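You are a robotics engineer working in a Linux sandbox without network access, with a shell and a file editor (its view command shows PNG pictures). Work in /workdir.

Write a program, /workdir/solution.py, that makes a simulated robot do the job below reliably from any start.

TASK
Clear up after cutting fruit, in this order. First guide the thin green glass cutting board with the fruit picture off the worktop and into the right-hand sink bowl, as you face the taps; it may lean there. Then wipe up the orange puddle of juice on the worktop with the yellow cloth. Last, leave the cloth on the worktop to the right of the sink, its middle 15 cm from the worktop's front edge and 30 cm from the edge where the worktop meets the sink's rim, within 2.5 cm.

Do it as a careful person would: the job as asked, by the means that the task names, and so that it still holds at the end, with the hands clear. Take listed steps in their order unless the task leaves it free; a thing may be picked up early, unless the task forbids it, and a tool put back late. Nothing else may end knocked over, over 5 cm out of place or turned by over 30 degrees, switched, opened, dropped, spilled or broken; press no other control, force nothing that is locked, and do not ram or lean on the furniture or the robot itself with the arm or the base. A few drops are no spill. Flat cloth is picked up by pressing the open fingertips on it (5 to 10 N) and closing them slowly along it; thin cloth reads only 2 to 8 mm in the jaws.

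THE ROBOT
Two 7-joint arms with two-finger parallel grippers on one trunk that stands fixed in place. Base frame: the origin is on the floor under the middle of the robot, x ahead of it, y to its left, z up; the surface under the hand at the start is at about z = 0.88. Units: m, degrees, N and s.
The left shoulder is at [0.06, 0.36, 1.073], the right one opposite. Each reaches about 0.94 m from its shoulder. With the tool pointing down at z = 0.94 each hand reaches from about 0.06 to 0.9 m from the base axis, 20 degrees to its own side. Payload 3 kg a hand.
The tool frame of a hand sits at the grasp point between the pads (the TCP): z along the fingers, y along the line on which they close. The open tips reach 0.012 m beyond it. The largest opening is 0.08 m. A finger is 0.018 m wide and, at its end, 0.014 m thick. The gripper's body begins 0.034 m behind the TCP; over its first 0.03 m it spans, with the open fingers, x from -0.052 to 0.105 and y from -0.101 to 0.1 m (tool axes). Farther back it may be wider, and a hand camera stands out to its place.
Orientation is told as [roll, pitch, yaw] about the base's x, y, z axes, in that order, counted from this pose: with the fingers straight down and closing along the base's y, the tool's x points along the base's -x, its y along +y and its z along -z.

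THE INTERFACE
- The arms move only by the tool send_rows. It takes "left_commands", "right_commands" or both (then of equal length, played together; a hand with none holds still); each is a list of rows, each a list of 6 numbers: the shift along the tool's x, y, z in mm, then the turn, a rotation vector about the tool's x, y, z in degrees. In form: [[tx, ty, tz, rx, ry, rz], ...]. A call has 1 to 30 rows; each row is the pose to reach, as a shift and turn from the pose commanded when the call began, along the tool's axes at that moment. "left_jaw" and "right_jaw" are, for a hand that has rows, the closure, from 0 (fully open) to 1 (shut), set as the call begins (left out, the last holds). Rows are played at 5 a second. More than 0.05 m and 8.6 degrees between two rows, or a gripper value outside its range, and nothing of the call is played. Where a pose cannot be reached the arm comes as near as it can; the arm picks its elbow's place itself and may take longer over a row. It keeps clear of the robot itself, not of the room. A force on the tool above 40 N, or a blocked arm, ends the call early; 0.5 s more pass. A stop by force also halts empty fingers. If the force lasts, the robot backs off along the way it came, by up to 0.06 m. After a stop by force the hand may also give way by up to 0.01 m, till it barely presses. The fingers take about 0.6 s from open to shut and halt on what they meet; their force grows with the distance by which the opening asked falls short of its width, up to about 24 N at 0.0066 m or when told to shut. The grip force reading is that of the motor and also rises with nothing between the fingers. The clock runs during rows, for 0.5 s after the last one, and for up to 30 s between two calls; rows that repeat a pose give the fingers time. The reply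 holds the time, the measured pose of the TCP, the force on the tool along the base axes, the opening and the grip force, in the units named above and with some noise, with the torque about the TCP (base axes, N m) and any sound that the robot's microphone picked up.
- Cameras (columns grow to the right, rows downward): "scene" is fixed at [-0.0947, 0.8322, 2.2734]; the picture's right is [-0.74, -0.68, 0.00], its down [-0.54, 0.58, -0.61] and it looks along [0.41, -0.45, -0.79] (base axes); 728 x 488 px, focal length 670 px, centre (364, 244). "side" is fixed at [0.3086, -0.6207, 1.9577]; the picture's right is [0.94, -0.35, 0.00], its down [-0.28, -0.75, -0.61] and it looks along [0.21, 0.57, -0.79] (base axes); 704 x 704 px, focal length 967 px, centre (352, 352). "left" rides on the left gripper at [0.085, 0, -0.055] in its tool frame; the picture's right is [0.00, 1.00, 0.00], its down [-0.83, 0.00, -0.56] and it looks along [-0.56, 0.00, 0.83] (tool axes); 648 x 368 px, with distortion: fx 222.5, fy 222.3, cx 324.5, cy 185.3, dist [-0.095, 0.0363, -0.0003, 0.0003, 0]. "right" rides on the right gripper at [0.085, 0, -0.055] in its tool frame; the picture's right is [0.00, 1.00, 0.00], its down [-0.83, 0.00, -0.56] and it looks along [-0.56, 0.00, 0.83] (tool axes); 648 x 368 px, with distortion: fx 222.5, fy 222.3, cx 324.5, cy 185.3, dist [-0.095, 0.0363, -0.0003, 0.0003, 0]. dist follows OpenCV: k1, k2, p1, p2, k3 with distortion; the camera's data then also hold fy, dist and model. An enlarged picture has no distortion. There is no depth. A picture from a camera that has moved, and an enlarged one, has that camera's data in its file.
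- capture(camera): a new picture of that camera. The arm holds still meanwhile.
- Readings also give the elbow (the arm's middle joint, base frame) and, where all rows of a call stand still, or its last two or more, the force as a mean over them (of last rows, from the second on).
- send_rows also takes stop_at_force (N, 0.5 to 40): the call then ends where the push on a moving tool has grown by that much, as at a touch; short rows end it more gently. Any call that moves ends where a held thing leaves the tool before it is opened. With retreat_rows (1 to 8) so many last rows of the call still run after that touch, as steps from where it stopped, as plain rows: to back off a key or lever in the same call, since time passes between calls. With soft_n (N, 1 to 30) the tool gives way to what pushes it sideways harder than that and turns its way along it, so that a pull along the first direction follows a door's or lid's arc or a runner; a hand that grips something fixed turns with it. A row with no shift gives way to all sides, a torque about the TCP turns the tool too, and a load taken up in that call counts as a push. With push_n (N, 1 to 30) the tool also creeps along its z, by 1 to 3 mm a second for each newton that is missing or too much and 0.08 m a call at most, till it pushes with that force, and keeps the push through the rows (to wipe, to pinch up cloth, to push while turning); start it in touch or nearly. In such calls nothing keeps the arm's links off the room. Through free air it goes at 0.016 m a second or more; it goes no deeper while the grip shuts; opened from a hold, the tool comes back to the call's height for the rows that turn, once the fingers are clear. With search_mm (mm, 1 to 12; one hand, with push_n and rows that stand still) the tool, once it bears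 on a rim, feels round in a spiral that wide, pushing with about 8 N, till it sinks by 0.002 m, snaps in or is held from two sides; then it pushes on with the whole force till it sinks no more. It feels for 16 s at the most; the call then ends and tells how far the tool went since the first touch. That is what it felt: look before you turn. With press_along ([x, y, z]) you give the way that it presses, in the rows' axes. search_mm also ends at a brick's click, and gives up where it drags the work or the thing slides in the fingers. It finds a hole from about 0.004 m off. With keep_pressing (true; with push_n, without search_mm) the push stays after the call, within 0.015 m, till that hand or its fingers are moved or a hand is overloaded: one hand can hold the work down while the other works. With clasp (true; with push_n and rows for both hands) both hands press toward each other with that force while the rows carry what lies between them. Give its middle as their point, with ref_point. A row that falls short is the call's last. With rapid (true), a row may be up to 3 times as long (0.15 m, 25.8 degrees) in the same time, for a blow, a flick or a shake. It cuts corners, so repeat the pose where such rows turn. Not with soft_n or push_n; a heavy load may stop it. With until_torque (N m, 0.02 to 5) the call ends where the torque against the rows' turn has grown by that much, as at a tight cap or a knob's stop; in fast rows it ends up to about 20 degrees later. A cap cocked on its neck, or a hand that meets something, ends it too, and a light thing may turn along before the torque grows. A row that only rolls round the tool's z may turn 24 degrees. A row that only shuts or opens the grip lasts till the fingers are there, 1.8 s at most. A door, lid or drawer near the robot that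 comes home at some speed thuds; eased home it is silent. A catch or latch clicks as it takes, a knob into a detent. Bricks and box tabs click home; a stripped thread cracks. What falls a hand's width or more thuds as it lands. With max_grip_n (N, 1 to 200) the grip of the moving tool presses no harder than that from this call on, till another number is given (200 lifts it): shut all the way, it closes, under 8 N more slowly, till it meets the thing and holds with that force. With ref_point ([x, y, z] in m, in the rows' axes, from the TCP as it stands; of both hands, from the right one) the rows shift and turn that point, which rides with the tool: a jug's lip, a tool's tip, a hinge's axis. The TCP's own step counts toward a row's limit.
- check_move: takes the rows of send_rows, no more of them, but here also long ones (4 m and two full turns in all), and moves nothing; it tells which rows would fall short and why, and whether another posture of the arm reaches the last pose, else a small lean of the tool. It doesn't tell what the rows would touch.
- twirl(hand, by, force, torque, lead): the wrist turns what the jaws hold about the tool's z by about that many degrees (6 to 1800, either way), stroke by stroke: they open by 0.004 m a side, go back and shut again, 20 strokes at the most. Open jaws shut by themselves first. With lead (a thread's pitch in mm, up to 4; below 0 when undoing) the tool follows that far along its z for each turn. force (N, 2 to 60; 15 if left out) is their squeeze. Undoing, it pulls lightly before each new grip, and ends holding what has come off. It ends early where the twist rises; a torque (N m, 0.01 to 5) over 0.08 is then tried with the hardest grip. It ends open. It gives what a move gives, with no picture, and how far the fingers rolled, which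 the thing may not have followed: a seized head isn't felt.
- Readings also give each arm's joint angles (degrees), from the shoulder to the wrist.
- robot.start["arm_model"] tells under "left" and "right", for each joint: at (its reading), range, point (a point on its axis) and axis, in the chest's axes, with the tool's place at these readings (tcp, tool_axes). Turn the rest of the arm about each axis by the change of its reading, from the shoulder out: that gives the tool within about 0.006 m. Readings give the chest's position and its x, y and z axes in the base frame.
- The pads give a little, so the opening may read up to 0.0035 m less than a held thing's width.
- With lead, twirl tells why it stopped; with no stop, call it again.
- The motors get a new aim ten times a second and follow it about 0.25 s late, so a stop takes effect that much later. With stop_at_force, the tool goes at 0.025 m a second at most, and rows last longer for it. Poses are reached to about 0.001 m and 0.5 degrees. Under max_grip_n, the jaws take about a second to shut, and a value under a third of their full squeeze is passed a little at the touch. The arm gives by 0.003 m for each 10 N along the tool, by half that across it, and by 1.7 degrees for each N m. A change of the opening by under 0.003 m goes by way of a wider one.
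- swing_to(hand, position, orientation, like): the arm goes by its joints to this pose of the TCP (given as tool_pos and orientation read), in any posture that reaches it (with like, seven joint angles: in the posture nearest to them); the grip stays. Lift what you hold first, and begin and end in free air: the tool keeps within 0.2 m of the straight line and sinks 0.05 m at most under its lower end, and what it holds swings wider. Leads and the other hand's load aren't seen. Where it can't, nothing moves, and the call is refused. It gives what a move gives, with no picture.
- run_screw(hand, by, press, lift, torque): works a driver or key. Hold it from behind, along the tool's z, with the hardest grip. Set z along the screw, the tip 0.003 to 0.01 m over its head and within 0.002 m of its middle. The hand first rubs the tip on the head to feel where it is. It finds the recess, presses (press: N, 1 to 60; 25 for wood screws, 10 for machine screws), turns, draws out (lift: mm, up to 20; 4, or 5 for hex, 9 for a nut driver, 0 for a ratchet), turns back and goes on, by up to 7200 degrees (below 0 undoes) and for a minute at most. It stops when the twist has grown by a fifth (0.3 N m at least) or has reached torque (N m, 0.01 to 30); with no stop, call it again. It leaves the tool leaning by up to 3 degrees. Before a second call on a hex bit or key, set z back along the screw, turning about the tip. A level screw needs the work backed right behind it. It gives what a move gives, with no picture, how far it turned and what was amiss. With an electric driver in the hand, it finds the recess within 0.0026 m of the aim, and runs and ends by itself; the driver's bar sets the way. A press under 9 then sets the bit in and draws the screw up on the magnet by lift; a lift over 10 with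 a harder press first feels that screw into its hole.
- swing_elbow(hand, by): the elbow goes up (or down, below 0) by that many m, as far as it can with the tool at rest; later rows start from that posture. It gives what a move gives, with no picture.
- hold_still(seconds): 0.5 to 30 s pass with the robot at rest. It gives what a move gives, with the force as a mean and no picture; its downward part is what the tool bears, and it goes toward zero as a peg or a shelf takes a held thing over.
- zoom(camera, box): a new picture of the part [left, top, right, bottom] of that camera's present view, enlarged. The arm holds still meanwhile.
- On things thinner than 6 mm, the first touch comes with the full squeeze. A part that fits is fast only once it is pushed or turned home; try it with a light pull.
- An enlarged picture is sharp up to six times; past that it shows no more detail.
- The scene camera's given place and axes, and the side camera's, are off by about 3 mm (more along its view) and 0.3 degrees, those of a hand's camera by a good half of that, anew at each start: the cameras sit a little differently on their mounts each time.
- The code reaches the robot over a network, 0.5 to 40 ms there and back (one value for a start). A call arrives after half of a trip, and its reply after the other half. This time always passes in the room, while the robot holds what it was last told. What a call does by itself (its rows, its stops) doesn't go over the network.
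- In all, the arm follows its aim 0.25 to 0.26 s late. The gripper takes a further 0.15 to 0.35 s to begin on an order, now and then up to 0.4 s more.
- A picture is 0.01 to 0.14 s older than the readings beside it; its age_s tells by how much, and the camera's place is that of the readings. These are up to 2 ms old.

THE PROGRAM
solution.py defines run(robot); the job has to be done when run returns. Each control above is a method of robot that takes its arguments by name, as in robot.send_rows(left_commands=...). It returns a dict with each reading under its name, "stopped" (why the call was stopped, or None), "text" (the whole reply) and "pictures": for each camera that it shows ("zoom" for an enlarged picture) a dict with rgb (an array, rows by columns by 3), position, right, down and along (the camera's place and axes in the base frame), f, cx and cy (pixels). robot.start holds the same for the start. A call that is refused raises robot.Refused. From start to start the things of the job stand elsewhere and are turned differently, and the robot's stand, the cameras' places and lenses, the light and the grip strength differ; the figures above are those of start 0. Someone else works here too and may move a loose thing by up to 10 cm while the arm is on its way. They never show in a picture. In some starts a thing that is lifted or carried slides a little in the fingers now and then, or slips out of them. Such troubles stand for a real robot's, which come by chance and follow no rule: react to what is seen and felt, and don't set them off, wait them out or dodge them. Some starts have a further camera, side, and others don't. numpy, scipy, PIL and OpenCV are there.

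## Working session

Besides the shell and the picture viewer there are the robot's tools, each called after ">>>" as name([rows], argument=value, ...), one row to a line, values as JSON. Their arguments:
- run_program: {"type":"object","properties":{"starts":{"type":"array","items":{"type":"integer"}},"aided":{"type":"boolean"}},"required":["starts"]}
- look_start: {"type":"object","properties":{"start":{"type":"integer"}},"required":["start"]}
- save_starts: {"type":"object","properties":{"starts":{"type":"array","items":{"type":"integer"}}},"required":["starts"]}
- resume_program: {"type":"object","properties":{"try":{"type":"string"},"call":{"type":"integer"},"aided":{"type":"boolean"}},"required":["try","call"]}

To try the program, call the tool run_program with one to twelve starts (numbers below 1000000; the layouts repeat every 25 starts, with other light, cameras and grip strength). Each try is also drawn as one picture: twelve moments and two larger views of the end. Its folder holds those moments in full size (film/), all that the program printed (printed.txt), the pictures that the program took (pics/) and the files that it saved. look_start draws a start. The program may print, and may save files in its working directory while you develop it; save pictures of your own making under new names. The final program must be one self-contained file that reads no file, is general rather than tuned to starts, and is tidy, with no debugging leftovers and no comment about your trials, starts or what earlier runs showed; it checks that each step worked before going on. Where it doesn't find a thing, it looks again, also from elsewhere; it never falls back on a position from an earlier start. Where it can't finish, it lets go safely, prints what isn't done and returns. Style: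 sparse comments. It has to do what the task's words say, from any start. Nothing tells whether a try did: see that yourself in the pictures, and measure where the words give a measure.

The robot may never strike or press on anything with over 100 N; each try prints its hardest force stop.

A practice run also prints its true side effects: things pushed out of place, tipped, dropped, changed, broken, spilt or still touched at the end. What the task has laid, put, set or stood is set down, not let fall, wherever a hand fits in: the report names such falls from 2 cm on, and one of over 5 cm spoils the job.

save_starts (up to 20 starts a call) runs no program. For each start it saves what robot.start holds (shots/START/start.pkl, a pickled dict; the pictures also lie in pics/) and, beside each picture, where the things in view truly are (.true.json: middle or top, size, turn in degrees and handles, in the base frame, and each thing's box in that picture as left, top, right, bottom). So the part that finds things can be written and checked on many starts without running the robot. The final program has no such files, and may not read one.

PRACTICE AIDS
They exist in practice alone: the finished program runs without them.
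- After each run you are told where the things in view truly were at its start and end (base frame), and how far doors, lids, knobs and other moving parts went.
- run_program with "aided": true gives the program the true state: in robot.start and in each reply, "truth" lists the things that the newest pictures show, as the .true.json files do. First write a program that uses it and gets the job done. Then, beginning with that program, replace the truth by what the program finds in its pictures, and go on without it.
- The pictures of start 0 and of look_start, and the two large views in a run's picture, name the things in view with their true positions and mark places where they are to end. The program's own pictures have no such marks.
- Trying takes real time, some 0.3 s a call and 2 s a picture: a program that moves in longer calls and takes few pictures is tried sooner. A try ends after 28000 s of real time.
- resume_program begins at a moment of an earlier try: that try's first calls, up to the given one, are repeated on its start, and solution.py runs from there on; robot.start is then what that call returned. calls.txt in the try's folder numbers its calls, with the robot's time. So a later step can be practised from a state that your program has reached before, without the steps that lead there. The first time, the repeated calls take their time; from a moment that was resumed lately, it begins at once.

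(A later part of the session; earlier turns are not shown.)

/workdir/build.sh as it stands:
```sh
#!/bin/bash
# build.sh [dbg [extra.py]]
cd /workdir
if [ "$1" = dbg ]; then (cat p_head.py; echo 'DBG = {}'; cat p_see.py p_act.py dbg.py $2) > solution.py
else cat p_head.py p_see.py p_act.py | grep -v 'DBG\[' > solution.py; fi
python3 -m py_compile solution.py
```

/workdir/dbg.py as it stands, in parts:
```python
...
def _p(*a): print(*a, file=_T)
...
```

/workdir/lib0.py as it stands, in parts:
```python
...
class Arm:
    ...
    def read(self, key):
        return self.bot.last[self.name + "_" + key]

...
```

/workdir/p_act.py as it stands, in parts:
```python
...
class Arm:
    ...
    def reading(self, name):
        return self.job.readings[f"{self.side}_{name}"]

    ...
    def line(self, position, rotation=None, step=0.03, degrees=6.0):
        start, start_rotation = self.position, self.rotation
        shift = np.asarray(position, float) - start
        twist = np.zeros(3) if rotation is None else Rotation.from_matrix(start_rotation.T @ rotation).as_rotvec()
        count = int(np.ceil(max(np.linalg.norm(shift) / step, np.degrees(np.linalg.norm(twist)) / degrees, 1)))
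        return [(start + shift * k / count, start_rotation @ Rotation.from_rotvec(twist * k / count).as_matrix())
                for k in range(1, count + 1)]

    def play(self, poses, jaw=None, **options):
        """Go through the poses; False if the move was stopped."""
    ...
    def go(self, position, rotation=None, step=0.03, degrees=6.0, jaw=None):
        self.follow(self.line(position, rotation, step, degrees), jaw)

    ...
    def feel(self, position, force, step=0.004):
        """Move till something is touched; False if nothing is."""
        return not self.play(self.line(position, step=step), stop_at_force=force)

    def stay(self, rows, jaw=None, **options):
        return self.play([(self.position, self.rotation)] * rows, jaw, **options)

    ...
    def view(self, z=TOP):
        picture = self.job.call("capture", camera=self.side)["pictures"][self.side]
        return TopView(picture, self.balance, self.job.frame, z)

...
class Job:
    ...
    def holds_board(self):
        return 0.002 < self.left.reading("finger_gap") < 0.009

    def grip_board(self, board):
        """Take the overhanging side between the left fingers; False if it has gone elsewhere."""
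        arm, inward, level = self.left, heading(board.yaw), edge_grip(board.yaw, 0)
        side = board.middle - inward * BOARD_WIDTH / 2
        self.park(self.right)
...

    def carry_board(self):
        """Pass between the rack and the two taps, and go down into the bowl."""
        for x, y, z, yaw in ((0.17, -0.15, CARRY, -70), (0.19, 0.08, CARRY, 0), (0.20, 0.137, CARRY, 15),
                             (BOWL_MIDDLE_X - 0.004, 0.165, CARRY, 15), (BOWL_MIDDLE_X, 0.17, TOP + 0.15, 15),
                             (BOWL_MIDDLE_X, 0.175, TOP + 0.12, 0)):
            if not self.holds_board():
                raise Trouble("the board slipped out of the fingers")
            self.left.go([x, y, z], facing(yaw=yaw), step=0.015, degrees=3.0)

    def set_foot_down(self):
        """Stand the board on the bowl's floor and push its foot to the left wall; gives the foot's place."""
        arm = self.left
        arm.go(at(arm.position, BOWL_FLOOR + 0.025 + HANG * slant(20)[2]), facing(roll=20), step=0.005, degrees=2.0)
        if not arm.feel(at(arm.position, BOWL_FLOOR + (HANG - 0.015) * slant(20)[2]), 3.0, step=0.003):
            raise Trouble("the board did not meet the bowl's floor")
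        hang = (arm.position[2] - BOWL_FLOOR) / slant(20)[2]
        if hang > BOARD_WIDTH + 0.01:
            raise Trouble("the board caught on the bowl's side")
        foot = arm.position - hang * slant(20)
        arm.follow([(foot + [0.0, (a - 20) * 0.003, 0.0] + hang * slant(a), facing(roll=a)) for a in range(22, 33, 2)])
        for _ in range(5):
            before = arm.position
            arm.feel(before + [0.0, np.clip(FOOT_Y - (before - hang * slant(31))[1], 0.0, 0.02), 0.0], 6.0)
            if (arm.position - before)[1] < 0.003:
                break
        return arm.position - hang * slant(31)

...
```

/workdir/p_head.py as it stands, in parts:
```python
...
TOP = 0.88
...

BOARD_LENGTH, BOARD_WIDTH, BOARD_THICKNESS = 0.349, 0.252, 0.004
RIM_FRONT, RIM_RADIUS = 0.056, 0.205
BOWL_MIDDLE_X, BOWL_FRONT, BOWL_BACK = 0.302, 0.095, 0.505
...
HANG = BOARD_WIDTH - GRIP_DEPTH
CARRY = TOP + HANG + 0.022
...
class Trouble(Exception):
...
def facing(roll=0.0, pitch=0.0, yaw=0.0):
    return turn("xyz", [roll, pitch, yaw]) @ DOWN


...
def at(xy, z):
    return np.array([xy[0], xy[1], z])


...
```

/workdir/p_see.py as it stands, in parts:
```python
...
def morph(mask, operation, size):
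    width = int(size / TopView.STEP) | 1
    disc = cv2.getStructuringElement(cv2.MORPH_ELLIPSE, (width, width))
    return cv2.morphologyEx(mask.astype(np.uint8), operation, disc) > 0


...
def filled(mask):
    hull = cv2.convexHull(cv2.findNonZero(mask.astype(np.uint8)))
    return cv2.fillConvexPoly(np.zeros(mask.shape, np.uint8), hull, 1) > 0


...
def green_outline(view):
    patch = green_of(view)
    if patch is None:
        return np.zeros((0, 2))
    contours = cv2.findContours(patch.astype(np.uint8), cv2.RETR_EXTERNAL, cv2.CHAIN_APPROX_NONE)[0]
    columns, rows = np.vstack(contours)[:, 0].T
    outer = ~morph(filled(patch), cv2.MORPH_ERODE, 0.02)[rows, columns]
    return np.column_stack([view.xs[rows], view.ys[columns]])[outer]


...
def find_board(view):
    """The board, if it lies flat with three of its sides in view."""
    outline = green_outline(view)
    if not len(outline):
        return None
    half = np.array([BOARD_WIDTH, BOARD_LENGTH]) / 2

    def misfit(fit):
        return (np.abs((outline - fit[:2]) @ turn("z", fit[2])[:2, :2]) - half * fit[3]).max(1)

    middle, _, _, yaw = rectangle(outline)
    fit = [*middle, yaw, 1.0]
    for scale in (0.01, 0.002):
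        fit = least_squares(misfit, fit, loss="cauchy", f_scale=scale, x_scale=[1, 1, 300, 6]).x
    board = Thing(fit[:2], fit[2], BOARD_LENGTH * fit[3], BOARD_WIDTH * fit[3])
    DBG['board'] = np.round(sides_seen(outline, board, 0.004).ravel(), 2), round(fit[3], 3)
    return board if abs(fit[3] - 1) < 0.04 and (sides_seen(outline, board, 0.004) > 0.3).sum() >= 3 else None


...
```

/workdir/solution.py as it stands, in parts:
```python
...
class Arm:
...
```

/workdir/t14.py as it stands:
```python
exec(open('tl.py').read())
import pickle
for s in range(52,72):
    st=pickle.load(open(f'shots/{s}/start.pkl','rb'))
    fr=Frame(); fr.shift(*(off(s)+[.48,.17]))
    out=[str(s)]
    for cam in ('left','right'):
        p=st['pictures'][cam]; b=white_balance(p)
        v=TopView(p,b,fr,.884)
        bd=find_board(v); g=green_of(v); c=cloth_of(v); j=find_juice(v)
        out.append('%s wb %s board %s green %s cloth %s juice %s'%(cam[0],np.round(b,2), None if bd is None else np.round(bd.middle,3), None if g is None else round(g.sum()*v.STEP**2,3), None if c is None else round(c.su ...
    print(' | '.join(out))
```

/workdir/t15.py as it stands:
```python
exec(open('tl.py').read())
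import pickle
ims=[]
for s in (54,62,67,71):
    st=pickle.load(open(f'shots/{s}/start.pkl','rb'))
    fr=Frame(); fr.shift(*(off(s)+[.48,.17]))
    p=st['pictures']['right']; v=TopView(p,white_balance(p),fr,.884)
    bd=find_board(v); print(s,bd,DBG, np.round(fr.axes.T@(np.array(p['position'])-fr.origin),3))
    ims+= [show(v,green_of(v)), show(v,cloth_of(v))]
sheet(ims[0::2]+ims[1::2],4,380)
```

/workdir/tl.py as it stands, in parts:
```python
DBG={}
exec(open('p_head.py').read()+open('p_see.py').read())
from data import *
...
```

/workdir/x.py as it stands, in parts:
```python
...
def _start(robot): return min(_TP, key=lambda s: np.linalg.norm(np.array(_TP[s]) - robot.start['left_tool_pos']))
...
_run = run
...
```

View /workdir/pics/o.png

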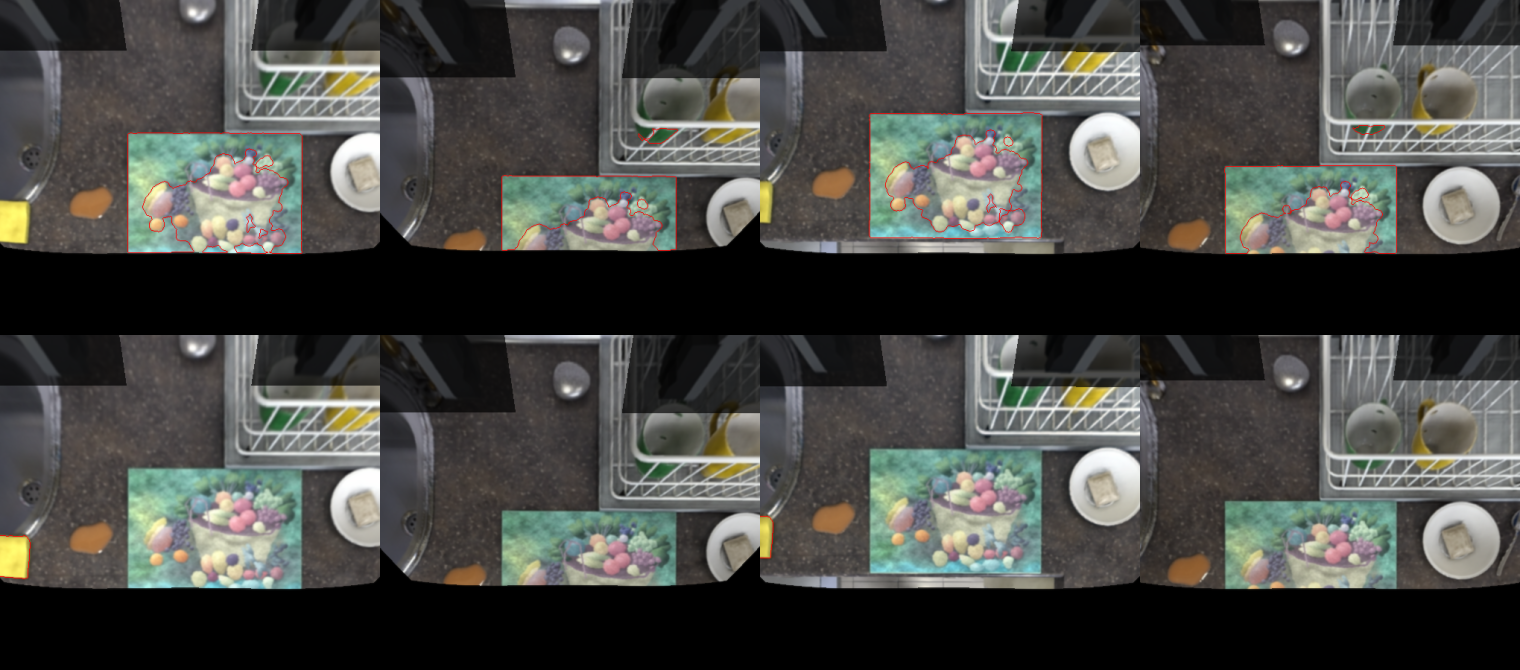

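```bash
cd /workdir; cp p_act.py p_act_v2.py; cp p_see.py p_see_v2.py; python3 - <<'E'
import re
s=open('p_see.py').read()
s=s.replace('''    outer = ~morph(filled(patch), cv2.MORPH_ERODE, 0.02)[rows, columns]
    return np.column_stack([view.xs[rows], view.ys[columns]])[outer]
''','''    outer = ~morph(filled(patch), cv2.MORPH_ERODE, 0.02) & morph(view.valid, cv2.MORPH_ERODE, 0.006)
    return np.column_stack([view.xs[rows], view.ys[columns]])[outer[rows, columns]]
''')
s=s.replace('''    if not len(outline):
        return None
    half =''','''    if len(outline) < 100:
        return None
    half =''')
open('p_see.py','w').write(s)
h=open('p_head.py').read()
h=h.replace('BOARD_LENGTH, BOARD_WIDTH, BOARD_THICKNESS = 0.349, 0.252, 0.004','BOARD_LENGTH, BOARD_WIDTH, BOARD_THICKNESS, BOARD_WEIGHT = 0.349, 0.252, 0.004, 8.5')
open('p_head.py','w').write(h)
a=open('p_act.py').read()
old=a[a.index('    def carry_board(self):'):a.index('    def set_foot_down(self):')]
new='''    def regrip_board(self):
        """Take a deeper hold on a board that has slid down and stands on its edge."""
        arm = self.left
        arm.stay(6, jaw=0.75 if self.holds_board() else 0.0)
        arm.feel(at(arm.position, TOP + HANG), 4.0)
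        arm.stay(6, jaw=1.0)
        arm.go(at(arm.position, CARRY), step=0.005)
        if not self.bears_board():
            raise Trouble("the board slipped and could not be taken again")

    def carry_board(self):
        """Pass between the rack and the two taps, and go down into the bowl."""
        arm = self.left
        for x, y, z, yaw in ((0.17, -0.15, CARRY, -70), (0.19, 0.08, CARRY, 0), (0.20, 0.137, CARRY, 15),
                             (BOWL_MIDDLE_X - 0.004, 0.165, CARRY, 15), (BOWL_MIDDLE_X, 0.17, TOP + 0.15, 15),
                             (BOWL_MIDDLE_X, 0.175, TOP + 0.12, 0)):
            for position, rotation in arm.line([x, y, z], facing(yaw=yaw), step=0.07, degrees=20.0):
                if arm.position[1] < 0.03 and not self.bears_board():
                    self.regrip_board()
                if not self.holds_board():
                    raise Trouble("the board slipped out of the fingers")
                if not arm.play(arm.line(position, rotation, step=0.015, degrees=3.0)) and self.bears_board():
                    raise Trouble("the board met something on its way")

'''
a=a.replace(old,new)
a=a.replace('''        return 0.002 < self.left.reading("finger_gap") < 0.009

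''','''        return 0.002 < self.left.reading("finger_gap") < 0.009

    def bears_board(self):
        return self.holds_board() and self.left.reading("ft_force")[2] < -0.6 * BOARD_WEIGHT

''')
open('p_act.py','w').write(a)
E
python3 t15.py; python3 t14.py | cut -d'|' -f1,3 | cut -c1-90; python3 t11.py 'runs/019*' 'runs/018*' 2>&1 | cut -c1-200
```

```text
54 Thing(middle=array([ 0.13121778, -0.31398938]), yaw=np.float64(-0.26139361019602375), length=np.float64(0.3503589227963982), width=np.float64(0.2529812279217546), points=None) {'board': (array([0.  , 1.  , 0.94, 0.95]), np.float64(1.004))} [ 0.057 -0.261  1.218]
62 None {'board': (array([0.  , 0.16, 0.64, 0.59]), np.float64(1.005))} [ 0.145 -0.271  1.169]
67 Thing(middle=array([ 0.138733  , -0.31057103]), yaw=np.float64(-0.08469846983525671), length=np.float64(0.3467751659755231), width=np.float64(0.2503935295869107), points=None) {'board': (array([1.01, 1.01, 1.01, 1.02]), np.float64(0.994))} [ 0.024 -0.296  1.216]
71 None {'board': (array([0.08, 0.19, 0.7 , 0.7 ]), np.float64(0.989))} [ 0.125 -0.348  1.226]
52 | r wb [1.   1.05 1.05] board [ 0.134 -0.309] green 0.041 cloth None juice (1858, [0.12
53 | r wb [1.   1.04 1.04] board [ 0.132 -0.312] green 0.043 cloth None juice (1847, [0.11
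54 | r wb [1.04 1.03 1.  ] board [ 0.131 -0.314] green 0.048 cloth 0.0085 juice (1885, [0.
55 | r wb [1.03 1.04 1.  ] board [ 0.136 -0.309] green 0.04 cloth None juice (1895, [0.121
56 | r wb [1.07 1.04 1.  ] board [ 0.133 -0.311] green 0.037 cloth None juice (1815, [0.11
57 | r wb [1.   1.01 1.01] board [ 0.137 -0.312] green 0.039 cloth None juice (1831, [0.12
58 | r wb [1.03 1.05 1.  ] board [ 0.138 -0.316] green 0.053 cloth None juice (1819, [0.12
59 | r wb [1.   1.06 1.09] board [ 0.137 -0.311] green 0.045 cloth None juice (1878, [0.12
60 | r wb [1.   1.06 1.08] board [ 0.135 -0.312] green 0.042 cloth None juice (1882, [0.11
61 | r wb [1.03 1.05 1.  ] board [ 0.134 -0.31 ] green 0.039 cloth None juice (1841, [0.12
62 | r wb [1.   1.01 1.  ] board None green 0.035 cloth None juice (1272, [0.129, -0.065])
63 | r wb [1.05 1.03 1.  ] board [ 0.133 -0.309] green 0.049 cloth None juice (1865, [0.11
64 | r wb [1.   1.01 1.01] board [ 0.138 -0.315] green 0.047 cloth None juice (1864, [0.12
65 | r wb [1.06 1.02 1.  ] board [ 0.135 -0.31 ] green 0.047 cloth None juice (1878, [0.12
66 | r wb [1.01 1.04 1.  ] board [ 0.136 -0.315] green 0.036 cloth None juice (1797, [0.12
67 | r wb [1.19 1.08 1.  ] board [ 0.139 -0.311] green 0.053 cloth 0.0085 juice (1863, [0.
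68 | r wb [1.02 1.03 1.  ] board [ 0.135 -0.311] green 0.038 cloth None juice (1814, [0.12
69 | r wb [1.03 1.03 1.  ] board [ 0.134 -0.313] green 0.04 cloth None juice (1856, [0.119
70 | r wb [1.14 1.08 1.  ] board [ 0.136 -0.313] green 0.033 cloth None juice (1337, [0.12
71 | r wb [1.   1.02 1.  ] board None green 0.035 cloth None juice (1866, [0.122, -0.066])
018_start33 | edge 0.92 0.78 +1.0 -0.1 rim +1.0 0.036/0.006 | board ok 0.99 0.997 ok 1.00 0.992 | bowl 0.025 True | empty 0.000 | juice 1872 0 0
018_start34 | edge 0.88 0.78 +1.4 -0.2 rim -0.3 0.036/0.003 | board ok 1.00 1.004 ok 1.01 1.001 | bowl 0.024 True | empty 0.000 | juice 1900 0 0
018_start35 | edge 0.93 0.77 -0.8 +0.2 rim +0.0 0.034/0.005 | board ok 1.00 1.001 ok 1.00 1.001 | juice 
018_start36 | edge 1.02 0.82 -1.4 +0.1 rim +0.4 0.035/0.003 | board ok 1.00 1.001 ok 0.99 0.996 | bowl 0.025 True | empty 0.000 | juice 1870 0 0
018_start37 | edge 0.86 0.81 -0.2 -0.1 rim +2.4 0.032/0.003 | board ok 1.00 1.006 ok 1.00 1.002 | bowl 0.024 True | empty 0.000 | juice 1941 0 0
018_start38 | edge 0.91 0.77 +1.7 -0.3 rim -2.3 0.037/0.004 | board ok 1.00 0.998 ok 1.00 0.992 | bowl 0.022 True | empty 0.000 | juice 1947 0 0
018_start39 | edge 0.88 0.83 -2.3 -0.1 rim +2.5 0.014/0.002 | board ok 0.99 1.007 ok 0.99 1.002 | bowl 0.027 True | empty 0.000 | juice 
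018_start40 | edge 1.00 0.84 -0.8 -0.1 rim -0.9 0.044/0.005 | board ok 1.00 0.983 ok 1.00 0.979 | bowl 0.023 True | empty 0.000 | juice 1986 0 0
018_start41 | edge 0.98 0.81 +0.8 -0.1 rim +0.5 0.036/0.006 | board ok 1.00 0.999 ok 0.99 0.992 | bowl 0.025 True | empty 0.000 | juice 1851 0 0
018_start42 | edge 0.87 0.79 -0.3 -0.0 rim -1.6 0.045/0.008 | board ok 1.00 0.992 ok 1.00 0.990 | bowl 0.020 True | empty 0.000 | juice 1972 0 0 0 0
018_start50 | edge 1.05 0.84 -0.0 -0.1 rim +0.1 0.029/0.006 | board ok 1.00 1.003 ok 1.00 0.999 | bowl 0.025 True | empty 0.000 | juice 1881 0 0
018_start51 | edge 0.95 0.80 +0.1 -0.0 rim +2.7 0.040/0.007 | board ok 1.01 0.992 ok 1.00 0.988 | bowl 0.025 True | empty 0.000 | juice 1947 0 0
019_start35 | edge 0.92 0.78 -0.6 +0.2 rim -0.2 0.034/0.005 | board ok 0.99 1.001 ok 1.00 0.993 | bowl 0.028 True | empty 0.000 | juice 1940 0 0
019_start39 | edge 0.86 0.81 -2.2 -0.1 rim +2.6 0.022/0.006 | board ok 1.00 1.006 ok 0.99 1.003 | bowl 0.031 True | empty 0.000 | juice 1904 0 0
019_start42 | edge 0.85 0.82 -0.1 -0.0 rim -1.8 0.045/0.008 | board ok 1.01 0.993 ok 0.99 0.990 | bowl 0.019 True | empty 0.000 | juice 1966 0 0
019_start43 | edge 0.85 0.78 -0.2 +0.1 rim +1.5 0.035/0.007 | board ok 1.01 0.993 ok 1.00 0.990 | bowl 0.023 True | empty 0.000 | juice 1958 0 0
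019_start44 | edge 0.96 0.82 +0.1 +0.1 rim +0.6 0.040/0.007 | board ok 1.00 1.000 ok 1.01 0.994 | bowl 0.025 True | empty 0.000 | juice 1964 0 0
019_start45 | edge 0.99 0.79 -0.5 +0.2 rim -0.3 0.041/0.007 | board ok 1.00 0.989 ok 0.99 0.985 | bowl 0.023 True | empty 0.000 | juice 1966 0 0
019_start46 | edge 0.99 0.80 +0.3 -0.2 rim +0.0 0.037/0.005 | board ok 1.01 1.002 ok 1.00 0.999 | bowl 0.024 True | empty 0.000 | juice 1864 0 0
019_start47 | edge 0.89 0.83 -2.2 -0.2 rim -1.3 0.028/0.008 | board ok 1.00 1.003 ok 0.99 1.000 | bowl 0.025 True | empty 0.000 | juice 1842 0 0
019_start48 | edge 0.90 0.79 +1.1 +0.1 rim +3.6 0.039/0.006 | board ok 1.01 0.999 ok 1.00 0.996 | bowl 0.022 True | empty 0.000 | juice 1882 0 0
019_start49 | edge 0.86 0.81 -4.2 -0.1 rim +2.7 0.041/0.005 | board ok 1.01 0.992 ok 1.00 0.989 | bowl 0.026 True | empty 0.000 | juice 1949 0 0
```

```bash
cd /workdir; cat > x1.py <<'E'
def _at(y, what):
    play = Arm.play; done = [0]
    def h(self, *a, **k):
        r = play(self, *a, **k)
        if not done[0] and self.side == 'left' and abs(self.position[2] - CARRY) < .005 and self.position[1] > y and self.job.bears_board():
            done[0] = 1; _p('=== STAGED slip'); what(self); _p('=== END STAGED')
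        return r
    Arm.play = h
def _down(L): L.stay(1, jaw=0.9); L.stay(5, jaw=1.0)
def _out(L): L.stay(1, jaw=0.9); L.go(L.position + [0, 0, 0.03]); L.stay(5, jaw=1.0)
def _tilt():
    follow = Arm.follow; done = [0]
    def h(self, poses, jaw=None):
        if not done[0] and len(poses) == 25 and self.job.holds_board():
            done[0] = 1; _p('=== STAGED slip'); follow(self, poses[:7]); self.stay(1, jaw=0.9)
            self.go(self.position - 0.045 * self.rotation[:, 2]); self.stay(5, jaw=1.0); _p('=== END STAGED')
            raise Trouble('staged')
        return follow(self, poses, jaw)
    Arm.follow = h
def run(robot):
    s = _start(robot); print('case', s)
    if s == 0: _at(-0.25, _down)
    if s == 1: _at(-0.06, _down)
    if s == 2: _at(-0.25, _out)
    if s == 3: _at(0.06, _down)
    if s == 4: _tilt()
    _run(robot)
E
cat x0.py x1.py > x.py; ./build.sh dbg x.py
```

```text
(no output)
```

>>> run_program(starts=[0,1,2,3,4])

```text
start 0: the program ran to its end; ended at 208 s after 126 calls; force stops 0; side effects: none; picture: runs/024_start0/film.png
truly, at the start (base frame, m): glass cutting board middle [0.615, -0.141, 0.882], turned -90.0 degrees; right sink bowl top [0.782, 0.396, 0.727], turned -90.0 degrees; dish cloth middle [0.563, 0.371, 0.882]; sink side worktop top [0.65, -0.12, 0.88], turned -90.0 degrees; teacup middle [0.825, -0.25, 0.939], turned -20.0 degrees; teacup middle [0.825, -0.355, 0.939], turned 25.0 degrees; tea bag middle [0.658, -0.435, 0.891]; saucer middle [0.658, -0.435, 0.89], turned -90.0 degrees; tap spout middle [0.918, 0.523, 1.149], turned to 0.0 degrees (shut 0.0, open -100.0); tap lever middle [0.926, 0.489, 0.995], turned to -0.0 degrees (shut 0.0, open 25.0); dish rack middle [0.908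, -0.38, 0.946], turned -90.0 degrees; drip tray middle [0.908, -0.38, 0.886], turned -90.0 degrees; tap heat dial middle [0.944, 0.523, 0.976], turned to 0.0 degrees (shut -40.0, open 40.0); steel wool pad middle [0.987, -0.103, 0.893]; teaspoon middle [0.655, -0.545, 0.887], turned -18.0 degrees; sponge middle [1.012, 0.244, 1.262]
truly, at the end (base frame, m): glass cutting board middle [0.775, 0.388, 0.807], turned -3.0 degrees; right sink bowl top [0.782, 0.396, 0.727], turned -90.0 degrees; dish cloth middle [0.626, -0.126, 0.881]; sink side worktop top [0.65, -0.12, 0.88], turned -90.0 degrees; teacup middle [0.825, -0.25, 0.939], turned -20.0 degrees; teacup middle [0.825, -0.355, 0.939], turned 25.0 degrees; tap spout middle [0.918, 0.523, 1.149], turned to 0.0 degrees (shut 0.0, open -100.0); tap lever middle [0.926, 0.489, 0.995], turned to -0.0 degrees (shut 0.0, open 25.0); tea bag middle [0.658, -0.435, 0.891]; saucer middle [0.658, -0.435, 0.89], turned -90.0 degrees; tap heat dial middle [0.944, 0.523, 0.976], turned to 0.0 degrees (shut -40.0, open 40.0); right burner knob middle [0.383, 0.698, 0.9], turned to 0.0 degrees (shut 0.0, open 180.0); dish rack middle [0.908, -0.38, 0.946], turned -90.0 degrees; steel wool pad middle [0.987, -0.103, 0.893]
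truly, parts that move: tap spout turns from 0 (shut) to -100 (open) degrees: 0 at the start, 0 to 0 on the way, 0 at the end; tap lever turns from 0 (shut) to 25 (open) degrees: -0 at the start, -0 to -0 on the way, -0 at the end; tap heat dial turns from -40 (shut) to 40 (open) degrees: 0 at the start, 0 to 0 on the way, 0 at the end; filter tap handle turns from 0 (shut) to 90 (open) degrees: 0 at the start, 0 to 0 on the way, 0 at the end; right burner knob turns from 0 (shut) to 180 (open) degrees: 0 at the start, 0 to 0 on the way, 0 at the end; pan cupboard door turns from 0 (shut) to 95 (open) degrees: 0 at the start, 0 to 0 on the way, 0 at the end; back burner knob turns from 0 (shut) to 180 (open) degrees: 0 at the start, 0 to 0 on the way, 0 at the end; oven temperature dial turns from 0 (shut) to 260 (open) degrees: -0 at the start, -0 to -0 on the way, -0 at the end
case 0
Done: the board is in the bowl, the juice is wiped up and the cloth lies at its place.

start 1: the program ran to its end; ended at 208 s after 124 calls; force stops 0; side effects: none; picture: runs/024_start1/film.png
truly, at the start (base frame, m): glass cutting board middle [0.565, -0.141, 0.882], turned -90.0 degrees; right sink bowl top [0.732, 0.396, 0.727], turned -90.0 degrees; dish cloth middle [0.513, 0.371, 0.882]; sink side worktop top [0.6, -0.12, 0.88], turned -90.0 degrees; teacup middle [0.775, -0.25, 0.939], turned -20.0 degrees; tap spout middle [0.868, 0.523, 1.149], turned to 0.0 degrees (shut 0.0, open -100.0); teacup middle [0.775, -0.355, 0.939], turned 25.0 degrees; tap lever middle [0.876, 0.489, 0.995], turned to -0.0 degrees (shut 0.0, open 25.0)
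truly, at the end (base frame, m): glass cutting board middle [0.727, 0.389, 0.808], turned -2.0 degrees; right sink bowl top [0.732, 0.396, 0.727], turned -90.0 degrees; dish cloth middle [0.575, -0.125, 0.881]; sink side worktop top [0.6, -0.12, 0.88], turned -90.0 degrees; teacup middle [0.775, -0.25, 0.939], turned -20.0 degrees; tap spout middle [0.868, 0.523, 1.149], turned to 0.0 degrees (shut 0.0, open -100.0); teacup middle [0.775, -0.355, 0.939], turned 25.0 degrees; tap lever middle [0.876, 0.489, 0.995], turned to -0.0 degrees (shut 0.0, open 25.0); tea bag middle [0.608, -0.435, 0.891]; saucer middle [0.608, -0.435, 0.89], turned -90.0 degrees; tap heat dial middle [0.894, 0.523, 0.976], turned to 0.0 degrees (shut -40.0, open 40.0); dish rack middle [0.858, -0.38, 0.946], turned -90.0 degrees; steel wool pad middle [0.937, -0.103, 0.893]; green bottle lid middle [0.745, 0.747, 0.996], turned -90.0 degrees
truly, parts that move: tap spout turns from 0 (shut) to -100 (open) degrees: 0 at the start, 0 to 0 on the way, 0 at the end; tap lever turns from 0 (shut) to 25 (open) degrees: -0 at the start, -0 to -0 on the way, -0 at the end; filter tap handle turns from 0 (shut) to 90 (open) degrees: 0 at the start, 0 to 0 on the way, 0 at the end; tap heat dial turns from -40 (shut) to 40 (open) degrees: 0 at the start, 0 to 0 on the way, 0 at the end; pan cupboard door turns from 0 (shut) to 95 (open) degrees: 0 at the start, 0 to 0 on the way, 0 at the end; right burner knob turns from 0 (shut) to 180 (open) degrees: 0 at the start, 0 to 0 on the way, 0 at the end; oven temperature dial turns from 0 (shut) to 260 (open) degrees: -0 at the start, -0 to -0 on the way, -0 at the end; sink cupboard door turns from 0 (shut) to 100 (open) degrees: 0 at the start, 0 to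 0 on the way, 0 at the end
case 1
Done: the board is in the bowl, the juice is wiped up and the cloth lies at its place.

start 2: the program ran to its end; ended at 216 s after 134 calls; force stops 0; side effects: none; picture: runs/024_start2/film.png
truly, at the start (base frame, m): glass cutting board middle [0.565, -0.191, 0.882], turned -90.0 degrees; right sink bowl top [0.732, 0.347, 0.727], turned -90.0 degrees; dish cloth middle [0.513, 0.321, 0.882]; sink side worktop top [0.6, -0.17, 0.88], turned -90.0 degrees; teacup middle [0.775, -0.3, 0.939], turned -20.0 degrees; tap spout middle [0.868, 0.473, 1.149], turned to 0.0 degrees (shut 0.0, open -100.0); tap lever middle [0.876, 0.439, 0.995], turned to -0.0 degrees (shut 0.0, open 25.0); tap heat dial middle [0.893, 0.473, 0.976], turned to 0.0 degrees (shut -40.0, open 40.0); teacup middle [0.775, -0.405, 0.939], turned 25.0 degrees; tea bag middle [0.608, -0.485, 0.891]; saucer middle [0.608, -0.485, 0.89], turned -90.0 degrees; green bottle lid middle [0.745, 0.697, 0.996], turned -90.0 degrees; large sponge middle [0.962, 0.398, 1.267]; wire basket middle [0.982, 0.302, 1.345], turned -90.0 degrees; sponge middle [0.962, 0.194, 1.262]; filter tap handle middle [0.917, 0.091, 0.925], turned to 0.0 degrees (shut 0.0, open 90.0)
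truly, at the end (base frame, m): glass cutting board middle [0.728, 0.338, 0.809], turned -3.0 degrees; right sink bowl top [0.732, 0.347, 0.727], turned -90.0 degrees; dish cloth middle [0.577, -0.184, 0.882]; sink side worktop top [0.6, -0.17, 0.88], turned -90.0 degrees; teacup middle [0.775, -0.3, 0.939], turned -20.0 degrees; tap spout middle [0.868, 0.473, 1.149], turned to 0.0 degrees (shut 0.0, open -100.0); teacup middle [0.775, -0.405, 0.939], turned 25.0 degrees; tap lever middle [0.876, 0.439, 0.995], turned to -0.0 degrees (shut 0.0, open 25.0); tea bag middle [0.608, -0.485, 0.891]; saucer middle [0.608, -0.485, 0.89], turned -90.0 degrees; tap heat dial middle [0.893, 0.473, 0.976], turned to 0.0 degrees (shut -40.0, open 40.0); dish rack middle [0.858, -0.43, 0.946], turned -90.0 degrees; steel wool pad middle [0.937, -0.153, 0.893]
truly, parts that move: tap spout turns from 0 (shut) to -100 (open) degrees: 0 at the start, 0 to 0 on the way, 0 at the end; tap lever turns from 0 (shut) to 25 (open) degrees: -0 at the start, -0 to -0 on the way, -0 at the end; tap heat dial turns from -40 (shut) to 40 (open) degrees: 0 at the start, 0 to 0 on the way, 0 at the end; filter tap handle turns from 0 (shut) to 90 (open) degrees: 0 at the start, 0 to 0 on the way, 0 at the end; right burner knob turns from 0 (shut) to 180 (open) degrees: 0 at the start, 0 to 0 on the way, 0 at the end; sink cupboard door turns from 0 (shut) to 100 (open) degrees: 0 at the start, 0 to 0 on the way, 0 at the end; pan cupboard door turns from 0 (shut) to 95 (open) degrees: 0 at the start, 0 to 0 on the way, 0 at the end; oven temperature dial turns from 0 (shut) to 260 (open) degrees: -0 at the start, -0 to -0 on the way, -0 at the end
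case 2
Done: the board is in the bowl, the juice is wiped up and the cloth lies at its place.

start 3: the program ran to its end; ended at 160 s after 99 calls; force stops 0; side effects: none; picture: runs/024_start3/film.png
truly, at the start (base frame, m): glass cutting board middle [0.565, -0.141, 0.882], turned -90.0 degrees; right sink bowl top [0.732, 0.396, 0.727], turned -90.0 degrees; dish cloth middle [0.513, 0.371, 0.882]; sink side worktop top [0.6, -0.12, 0.88], turned -90.0 degrees; teacup middle [0.775, -0.25, 0.939], turned -20.0 degrees; tap spout middle [0.868, 0.523, 1.149], turned to 0.0 degrees (shut 0.0, open -100.0); teacup middle [0.775, -0.355, 0.939], turned 25.0 degrees; tap lever middle [0.876, 0.489, 0.995], turned to -0.0 degrees (shut 0.0, open 25.0); tea bag middle [0.608, -0.435, 0.891]; saucer middle [0.608, -0.435, 0.89], turned -90.0 degrees; steel wool pad middle [0.937, -0.103, 0.893]
truly, at the end (base frame, m): glass cutting board middle [0.713, 0.338, 0.833], turned 26.0 degrees; dish cloth middle [0.584, -0.13, 0.882]; sink side worktop top [0.6, -0.12, 0.88], turned -90.0 degrees; teacup middle [0.775, -0.25, 0.939], turned -20.0 degrees; teacup middle [0.775, -0.355, 0.939], turned 25.0 degrees; tap spout middle [0.868, 0.523, 1.149], turned to 0.0 degrees (shut 0.0, open -100.0); tea bag middle [0.608, -0.435, 0.891]; saucer middle [0.608, -0.435, 0.89], turned -90.0 degrees; dish rack middle [0.858, -0.38, 0.946], turned -90.0 degrees; tap heat dial middle [0.894, 0.523, 0.976], turned to 0.0 degrees (shut -40.0, open 40.0); steel wool pad middle [0.937, -0.103, 0.893]
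truly, parts that move: tap spout turns from 0 (shut) to -100 (open) degrees: 0 at the start, 0 to 0 on the way, 0 at the end; tap lever turns from 0 (shut) to 25 (open) degrees: -0 at the start, -0 to -0 on the way, -0 at the end; right burner knob turns from 0 (shut) to 180 (open) degrees: 0 at the start, 0 to 0 on the way, 0 at the end; filter tap handle turns from 0 (shut) to 90 (open) degrees: 0 at the start, 0 to 0 on the way, 0 at the end; tap heat dial turns from -40 (shut) to 40 (open) degrees: 0 at the start, 0 to 0 on the way, 0 at the end; pan cupboard door turns from 0 (shut) to 95 (open) degrees: 0 at the start, 0 to 0 on the way, 0 at the end; sink cupboard door turns from 0 (shut) to 100 (open) degrees: 0 at the start, 0 to 0 on the way, 0 at the end; oven temperature dial turns from 0 (shut) to 260 (open) degrees: -0 at the start, -0 to -0 on the way, -0 at the end
case 3
Trying again: the board slipped out of the fingers.
Done: the board is in the bowl, the juice is wiped up and the cloth lies at its place.

start 4: the program ran to its end; ended at 314 s after 186 calls; force stops 0; side effects: none; picture: runs/024_start4/film.png
truly, at the start (base frame, m): glass cutting board middle [0.565, -0.191, 0.882], turned -90.0 degrees; right sink bowl top [0.732, 0.346, 0.727], turned -90.0 degrees; dish cloth middle [0.513, 0.321, 0.882]; sink side worktop top [0.6, -0.17, 0.88], turned -90.0 degrees; teacup middle [0.775, -0.3, 0.939], turned -20.0 degrees; tap lever middle [0.876, 0.439, 0.995], turned to -0.0 degrees (shut 0.0, open 25.0); tap spout middle [0.868, 0.473, 1.149], turned to 0.0 degrees (shut 0.0, open -100.0); teacup middle [0.775, -0.405, 0.939], turned 25.0 degrees; tap heat dial middle [0.894, 0.473, 0.976], turned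 to 0.0 degrees (shut -40.0, open 40.0); steel wool pad middle [0.937, -0.153, 0.893]; filter tap handle middle [0.917, 0.091, 0.925], turned to 0.0 degrees (shut 0.0, open 90.0); green bottle lid middle [0.745, 0.697, 0.996], turned -90.0 degrees; dish rack middle [0.858, -0.43, 0.946], turned -90.0 degrees; tea bag middle [0.608, -0.485, 0.891]; saucer middle [0.608, -0.485, 0.89], turned -90.0 degrees
truly, at the end (base frame, m): glass cutting board middle [0.724, 0.337, 0.807], turned -3.0 degrees; right sink bowl top [0.732, 0.346, 0.727], turned -90.0 degrees; dish cloth middle [0.574, -0.177, 0.881]; sink side worktop top [0.6, -0.17, 0.88], turned -90.0 degrees; teacup middle [0.775, -0.3, 0.939], turned -20.0 degrees; teacup middle [0.775, -0.405, 0.939], turned 25.0 degrees; tap spout middle [0.868, 0.473, 1.149], turned to 0.0 degrees (shut 0.0, open -100.0); tap lever middle [0.876, 0.439, 0.995], turned to -0.0 degrees (shut 0.0, open 25.0); tea bag middle [0.608, -0.485, 0.891]; saucer middle [0.608, -0.485, 0.89], turned -90.0 degrees; tap heat dial middle [0.894, 0.473, 0.976], turned to 0.0 degrees (shut -40.0, open 40.0); dish rack middle [0.858, -0.43, 0.946], turned -90.0 degrees
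truly, parts that move: tap lever turns from 0 (shut) to 25 (open) degrees: -0 at the start, -0 to -0 on the way, -0 at the end; tap spout turns from 0 (shut) to -100 (open) degrees: 0 at the start, 0 to 0 on the way, 0 at the end; tap heat dial turns from -40 (shut) to 40 (open) degrees: 0 at the start, 0 to 0 on the way, 0 at the end; filter tap handle turns from 0 (shut) to 90 (open) degrees: 0 at the start, 0 to 0 on the way, 0 at the end; pan cupboard door turns from 0 (shut) to 95 (open) degrees: 0 at the start, 0 to 0 on the way, 0 at the end; right burner knob turns from 0 (shut) to 180 (open) degrees: 0 at the start, 0 to 0 on the way, 0 at the end; oven temperature dial turns from 0 (shut) to 260 (open) degrees: -0 at the start, -0 to -0 on the way, -0 at the end; sink cupboard door turns from 0 (shut) to 100 (open) degrees: 0 at the start, 0 to 0 on the way, 0 at the end
case 4
Trying again: staged.
Done: the board is in the bowl, the juice is wiped up and the cloth lies at its place.
```

```bash
cd /workdir; for s in 0 2 3; do echo "== $s"; grep -h -A16 "=== STAGED" runs/024_start$s/trace.txt | cut -c1-200; done; echo == 4; grep -A75 "=== STAGED" runs/024_start4/trace.txt | grep "find_\|unmoved\|STOP\|pull_board" | cut -c1-170
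```

```text
== 0
=== STAGED slip
43 69 l h<stay<_down [0.1529, -0.2466, 1.1255] [0.1, -0.1, -83.4] [-1.0, -0.1, -0.2] [-0.04, 0.0, 0.0] 0.008 0.0 
44 71 l h<stay<_down [0.1529, -0.2466, 1.1254] [0.1, -0.1, -83.4] [-0.2, 0.6, 0.3] [-0.01, 0.01, 0.01] 0.0039 24.1 
=== END STAGED
45 73 l h<stay<regrip_board [0.1529, -0.2466, 1.1254] [0.1, -0.1, -83.4] [0.6, 0.3, 0.4] [-0.02, 0.01, -0.02] 0.0201 0.1 
46 75 l h<feel<regrip_board [0.1528, -0.2454, 1.1058] [0.1, -0.1, -83.3] [0.6, 0.0, 0.0] [-0.03, -0.02, 0.01] 0.0201 0.0 
47 77 l h<stay<regrip_board [0.1529, -0.2454, 1.1058] [-0.0, -0.1, -83.3] [-0.8, 0.1, 0.7] [0.02, 0.04, 0.02] 0.004 23.5 
48 78 l h<go<regrip_board [0.153, -0.2454, 1.1252] [0.0, -0.1, -83.4] [0.3, 0.3, -9.0] [0.03, -0.01, -0.03] 0.004 24.3 
49 80 l h<carry_board<take_board_over [0.1616, -0.1993, 1.1251] [0.0, 0.2, -77.0] [-0.3, 0.2, -8.2] [0.01, 0.0, -0.01] 0.004 24.0 
50 81 l h<carry_board<take_board_over [0.1699, -0.1487, 1.1262] [-0.1, 0.0, -69.7] [-0.2, -0.1, -8.1] [0.04, 0.03, -0.01] 0.004 24.4 
51 83 l h<carry_board<take_board_over [0.1738, -0.0912, 1.1267] [0.1, -0.2, -52.6] [0.4, 0.1, -8.2] [0.03, 0.03, -0.01] 0.004 24.0 
52 85 l h<carry_board<take_board_over [0.1805, -0.0331, 1.126] [0.2, 0.1, -34.9] [0.2, 0.8, -8.4] [0.0, 0.01, 0.02] 0.004 23.9 
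53 86 l h<carry_board<take_board_over [0.184, 0.0199, 1.1261] [-0.4, 0.0, -17.2] [0.5, -1.1, -7.6] [0.02, 0.01, 0.01] 0.004 24.2 
54 88 l h<carry_board<take_board_over [0.19, 0.0813, 1.1264] [0.1, 0.0, 0.0] [0.5, 0.7, -8.0] [-0.03, 0.02, 0.01] 0.004 24.8 
55 90 l h<carry_board<take_board_over [0.2004, 0.1368, 1.1261] [0.0, 0.1, 14.9] [-0.3, 0.8, -8.8] [0.02, -0.03, 0.04] 0.004 24.0 
56 91 l h<carry_board<take_board_over [0.2487, 0.1511, 1.125] [0.2, -0.1, 15.0] [-1.0, -1.2, -8.1] [0.0, 0.0, 0.02] 0.004 23.9 
57 93 l h<carry_board<take_board_over [0.2975, 0.165, 1.1258] [-0.1, 0.0, 15.0] [-1.0, 0.2, -8.0] [0.01, 0.0, 0.03] 0.004 24.3 
== 2
=== STAGED slip
43 70 l h<stay<_out [0.1565, -0.2179, 1.1261] [-0.2, 0.2, -80.4] [-0.5, 0.1, 0.9] [0.03, -0.02, 0.0] 0.0083 0.1 
44 71 l h<go<_out [0.1564, -0.2178, 1.1557] [-0.2, 0.1, -80.4] [0.7, -0.9, 0.5] [-0.02, 0.01, 0.01] 0.0083 0.0 
45 73 l h<stay<_out [0.1565, -0.2176, 1.1556] [-0.2, 0.2, -80.4] [-0.7, -0.4, -0.5] [0.0, 0.0, -0.01] 0.0 22.4 
=== END STAGED
46 76 l h<stay<regrip_board [0.1565, -0.2176, 1.1556] [-0.2, 0.2, -80.4] [-0.4, 0.5, 1.5] [-0.01, 0.01, 0.01] 0.0798 0.1 
47 79 l h<feel<regrip_board [0.1558, -0.2168, 1.1041] [-0.2, 0.2, -80.4] [-0.0, 0.2, 0.6] [0.01, -0.03, -0.01] 0.0798 0.1 
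48 81 l h<stay<regrip_board [0.1559, -0.2168, 1.1041] [0.0, 0.1, -80.4] [0.7, -0.7, 0.1] [-0.03, -0.04, 0.01] 0.0041 29.1 
49 83 l h<go<regrip_board [0.1562, -0.217, 1.1257] [-0.2, 0.3, -80.4] [-1.4, -0.0, -9.6] [0.05, 0.01, -0.01] 0.0041 29.5 
50 84 l h<carry_board<take_board_over [0.1705, -0.1508, 1.1266] [-0.2, -0.1, -69.9] [-0.1, 0.1, -9.1] [0.09, 0.01, -0.01] 0.0041 28.4 
51 86 l h<carry_board<take_board_over [0.1749, -0.0924, 1.126] [0.0, -0.1, -52.5] [0.3, 0.3, -8.6] [0.07, 0.01, 0.02] 0.0041 29.3 
52 88 l h<carry_board<take_board_over [0.1808, -0.035, 1.1259] [-0.1, 0.3, -34.8] [-0.4, -0.4, -8.7] [0.06, 0.03, 0.0] 0.0041 29.0 
53 90 l h<carry_board<take_board_over [0.1837, 0.0227, 1.1269] [-0.1, -0.2, -17.5] [-0.9, -0.2, -8.1] [0.02, 0.05, 0.04] 0.0041 28.7 
54 91 l h<carry_board<take_board_over [0.19, 0.0788, 1.125] [-0.2, 0.2, -0.1] [0.1, -1.0, -8.7] [0.0, 0.06, 0.0] 0.0041 29.1 
55 93 l h<carry_board<take_board_over [0.2, 0.1369, 1.1276] [0.3, -0.4, 15.0] [0.7, -0.3, -8.8] [0.0, 0.03, 0.01] 0.0041 29.6 
56 94 l h<carry_board<take_board_over [0.2485, 0.1521, 1.1256] [-0.1, 0.0, 15.2] [-0.5, -1.1, -7.8] [-0.02, 0.04, -0.02] 0.0041 29.4 
57 96 l h<carry_board<take_board_over [0.2993, 0.164, 1.1263] [-0.1, 0.0, 15.2] [-0.3, 0.6, -8.8] [0.04, 0.04, 0.02] 0.0041 29.2 
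== 3
=== STAGED slip
49 78 l h<stay<_down [0.1903, 0.0802, 1.1258] [0.1, 0.0, 0.3] [0.9, 0.7, -0.5] [0.01, 0.01, 0.01] 0.0078 0.1 
50 79 l h<stay<_down [0.1902, 0.0802, 1.1258] [0.1, -0.1, 0.3] [-0.8, 0.0, -0.3] [0.05, 0.01, 0.02] 0.0 18.4 
=== END STAGED
51 82 l h<stay<let_go [0.1902, 0.0802, 1.1258] [0.1, -0.1, 0.3] [-0.1, -0.1, 0.6] [0.02, -0.01, 0.0] 0.0799 0.0 
52 83 l h<go<leave_board [0.1588, 0.0802, 1.1262] [0.1, -0.1, 0.3] [-0.2, 0.2, 0.7] [-0.03, 0.01, 0.01] 0.0799 0.1 
53 84 l h<go<park [0.0911, 0.2197, 1.1599] [0.1, 17.6, -0.1] [-1.0, -0.4, 0.5] [0.06, -0.02, -0.04] 0.0799 0.1 
54 86 l h<go<hover [0.1492, 0.1791, 1.1597] [-0.1, 18.2, -0.1] [-1.1, -0.1, -0.3] [0.01, -0.02, -0.01] 0.0799 0.2 
55 pic left look_at<board_in_bowl<put_board_in_sink
     green_in_bowl True {'inbowl': np.float64(0.0235395)}
56 88 l h<go<hover [0.1514, -0.0603, 1.1583] [0.1, 18.2, 0.1] [-0.1, 0.3, 0.7] [-0.04, 0.0, 0.0] 0.0799 0.1 
57 pic left look_at<locate_juice<wipe_up
     find_juice (1834, [0.085, -0.102], [0.15, -0.016]) 
58 91 l h<go<hover [0.0794, 0.2041, 1.1597] [-0.2, 18.1, 0.0] [-0.1, -0.3, 1.2] [0.03, 0.0, -0.04] 0.0799 0.2 
59 pic left look_at<search<locate_cloth
     find_cloth ([0.0406, 0.2029], 0.7, 0.274, 0.084) 
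60 93 l h<go<press [0.0423, 0.1354, 0.9623] [0.3, -0.2, 0.9] [-0.9, -0.2, 0.1] [0.02, -0.02, 0.01] 0.0799 0.1 
== 4
     find_board ([0.0764, -0.3151], -0.2, np.float64(0.346), np.float64(0.25)) {'board': (array([0.8 , 1.01, 1.01, 1.01]), np.float64(0.992))}
     find_cloth ([0.039, 0.1985], 2.1, 0.278, 0.087) 
     board_unmoved True 
     find_board ([0.1228, -0.2729], -0.3, np.float64(0.347), np.float64(0.251)) {'board': (array([1., 1., 1., 1.]), np.float64(0.995))}
79 137 r feel<press<pull_board [0.1525, -0.2716, 0.8963] [-0.0, -0.3, -0.4] [0.4, -1.1, -0.4] [0.03, 0.04, -0.02] 0.0799 0.0 STOP
80 138 r stay<press<pull_board [0.1525, -0.2716, 0.8962] [-0.0, -0.3, -0.4] [-3.5, -0.9, 11.1] [0.01, 0.14, 0.0] 0.0799 0.2 
81 pic left pull_board<put_board_in_sink
     board_unmoved True 
82 140 r slide<pull_board<put_board_in_sink [0.1012, -0.2716, 0.8962] [-0.0, -0.4, 0.0] [3.5, 0.4, 7.8] [-0.15, 0.01, 0.05] 0.0799 0.0 
83 142 r rise<pull_board<put_board_in_sink [0.0983, -0.2727, 0.9736] [-0.0, -0.1, 0.0] [-0.2, -0.5, -0.2] [0.01, 0.02, 0.01] 0.0799 0.1 
     find_board ([0.08, -0.2738], -2.5, np.float64(0.346), np.float64(0.25)) {'board': (array([0.82, 1.01, 1.01, 1.  ]), np.float64(0.991))}
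89 149 r feel<press<pull_board [0.1122, -0.2611, 0.8963] [-0.1, 0.0, -2.6] [1.0, 0.1, -0.3] [0.01, 0.01, -0.01] 0.0799 0.1 STOP
90 150 r stay<press<pull_board [0.1122, -0.2612, 0.8962] [0.0, -0.1, -2.6] [-1.3, 0.1, 10.3] [0.05, 0.1, -0.03] 0.0798 0.0 
91 pic left pull_board<put_board_in_sink
     board_unmoved True 
92 152 r slide<pull_board<put_board_in_sink [0.0993, -0.2605, 0.8963] [0.0, -0.4, -0.2] [3.9, 0.4, 9.4] [0.12, 0.05, -0.02] 0.0799 0.0 
93 153 r rise<pull_board<put_board_in_sink [0.0971, -0.2618, 0.9739] [-0.4, -0.2, -0.1] [-0.2, -0.1, 0.1] [-0.01, 0.05, -0.02] 0.0799 0.1 
     find_board ([0.073, -0.2733], -1.0, np.float64(0.345), np.float64(0.249)) {'board': (array([0.8 , 1.  , 1.  , 1.01]), np.float64(0.988))}
     find_cloth ([0.0399, 0.1987], 2.1, 0.279, 0.087) 
     board_unmoved True 
```

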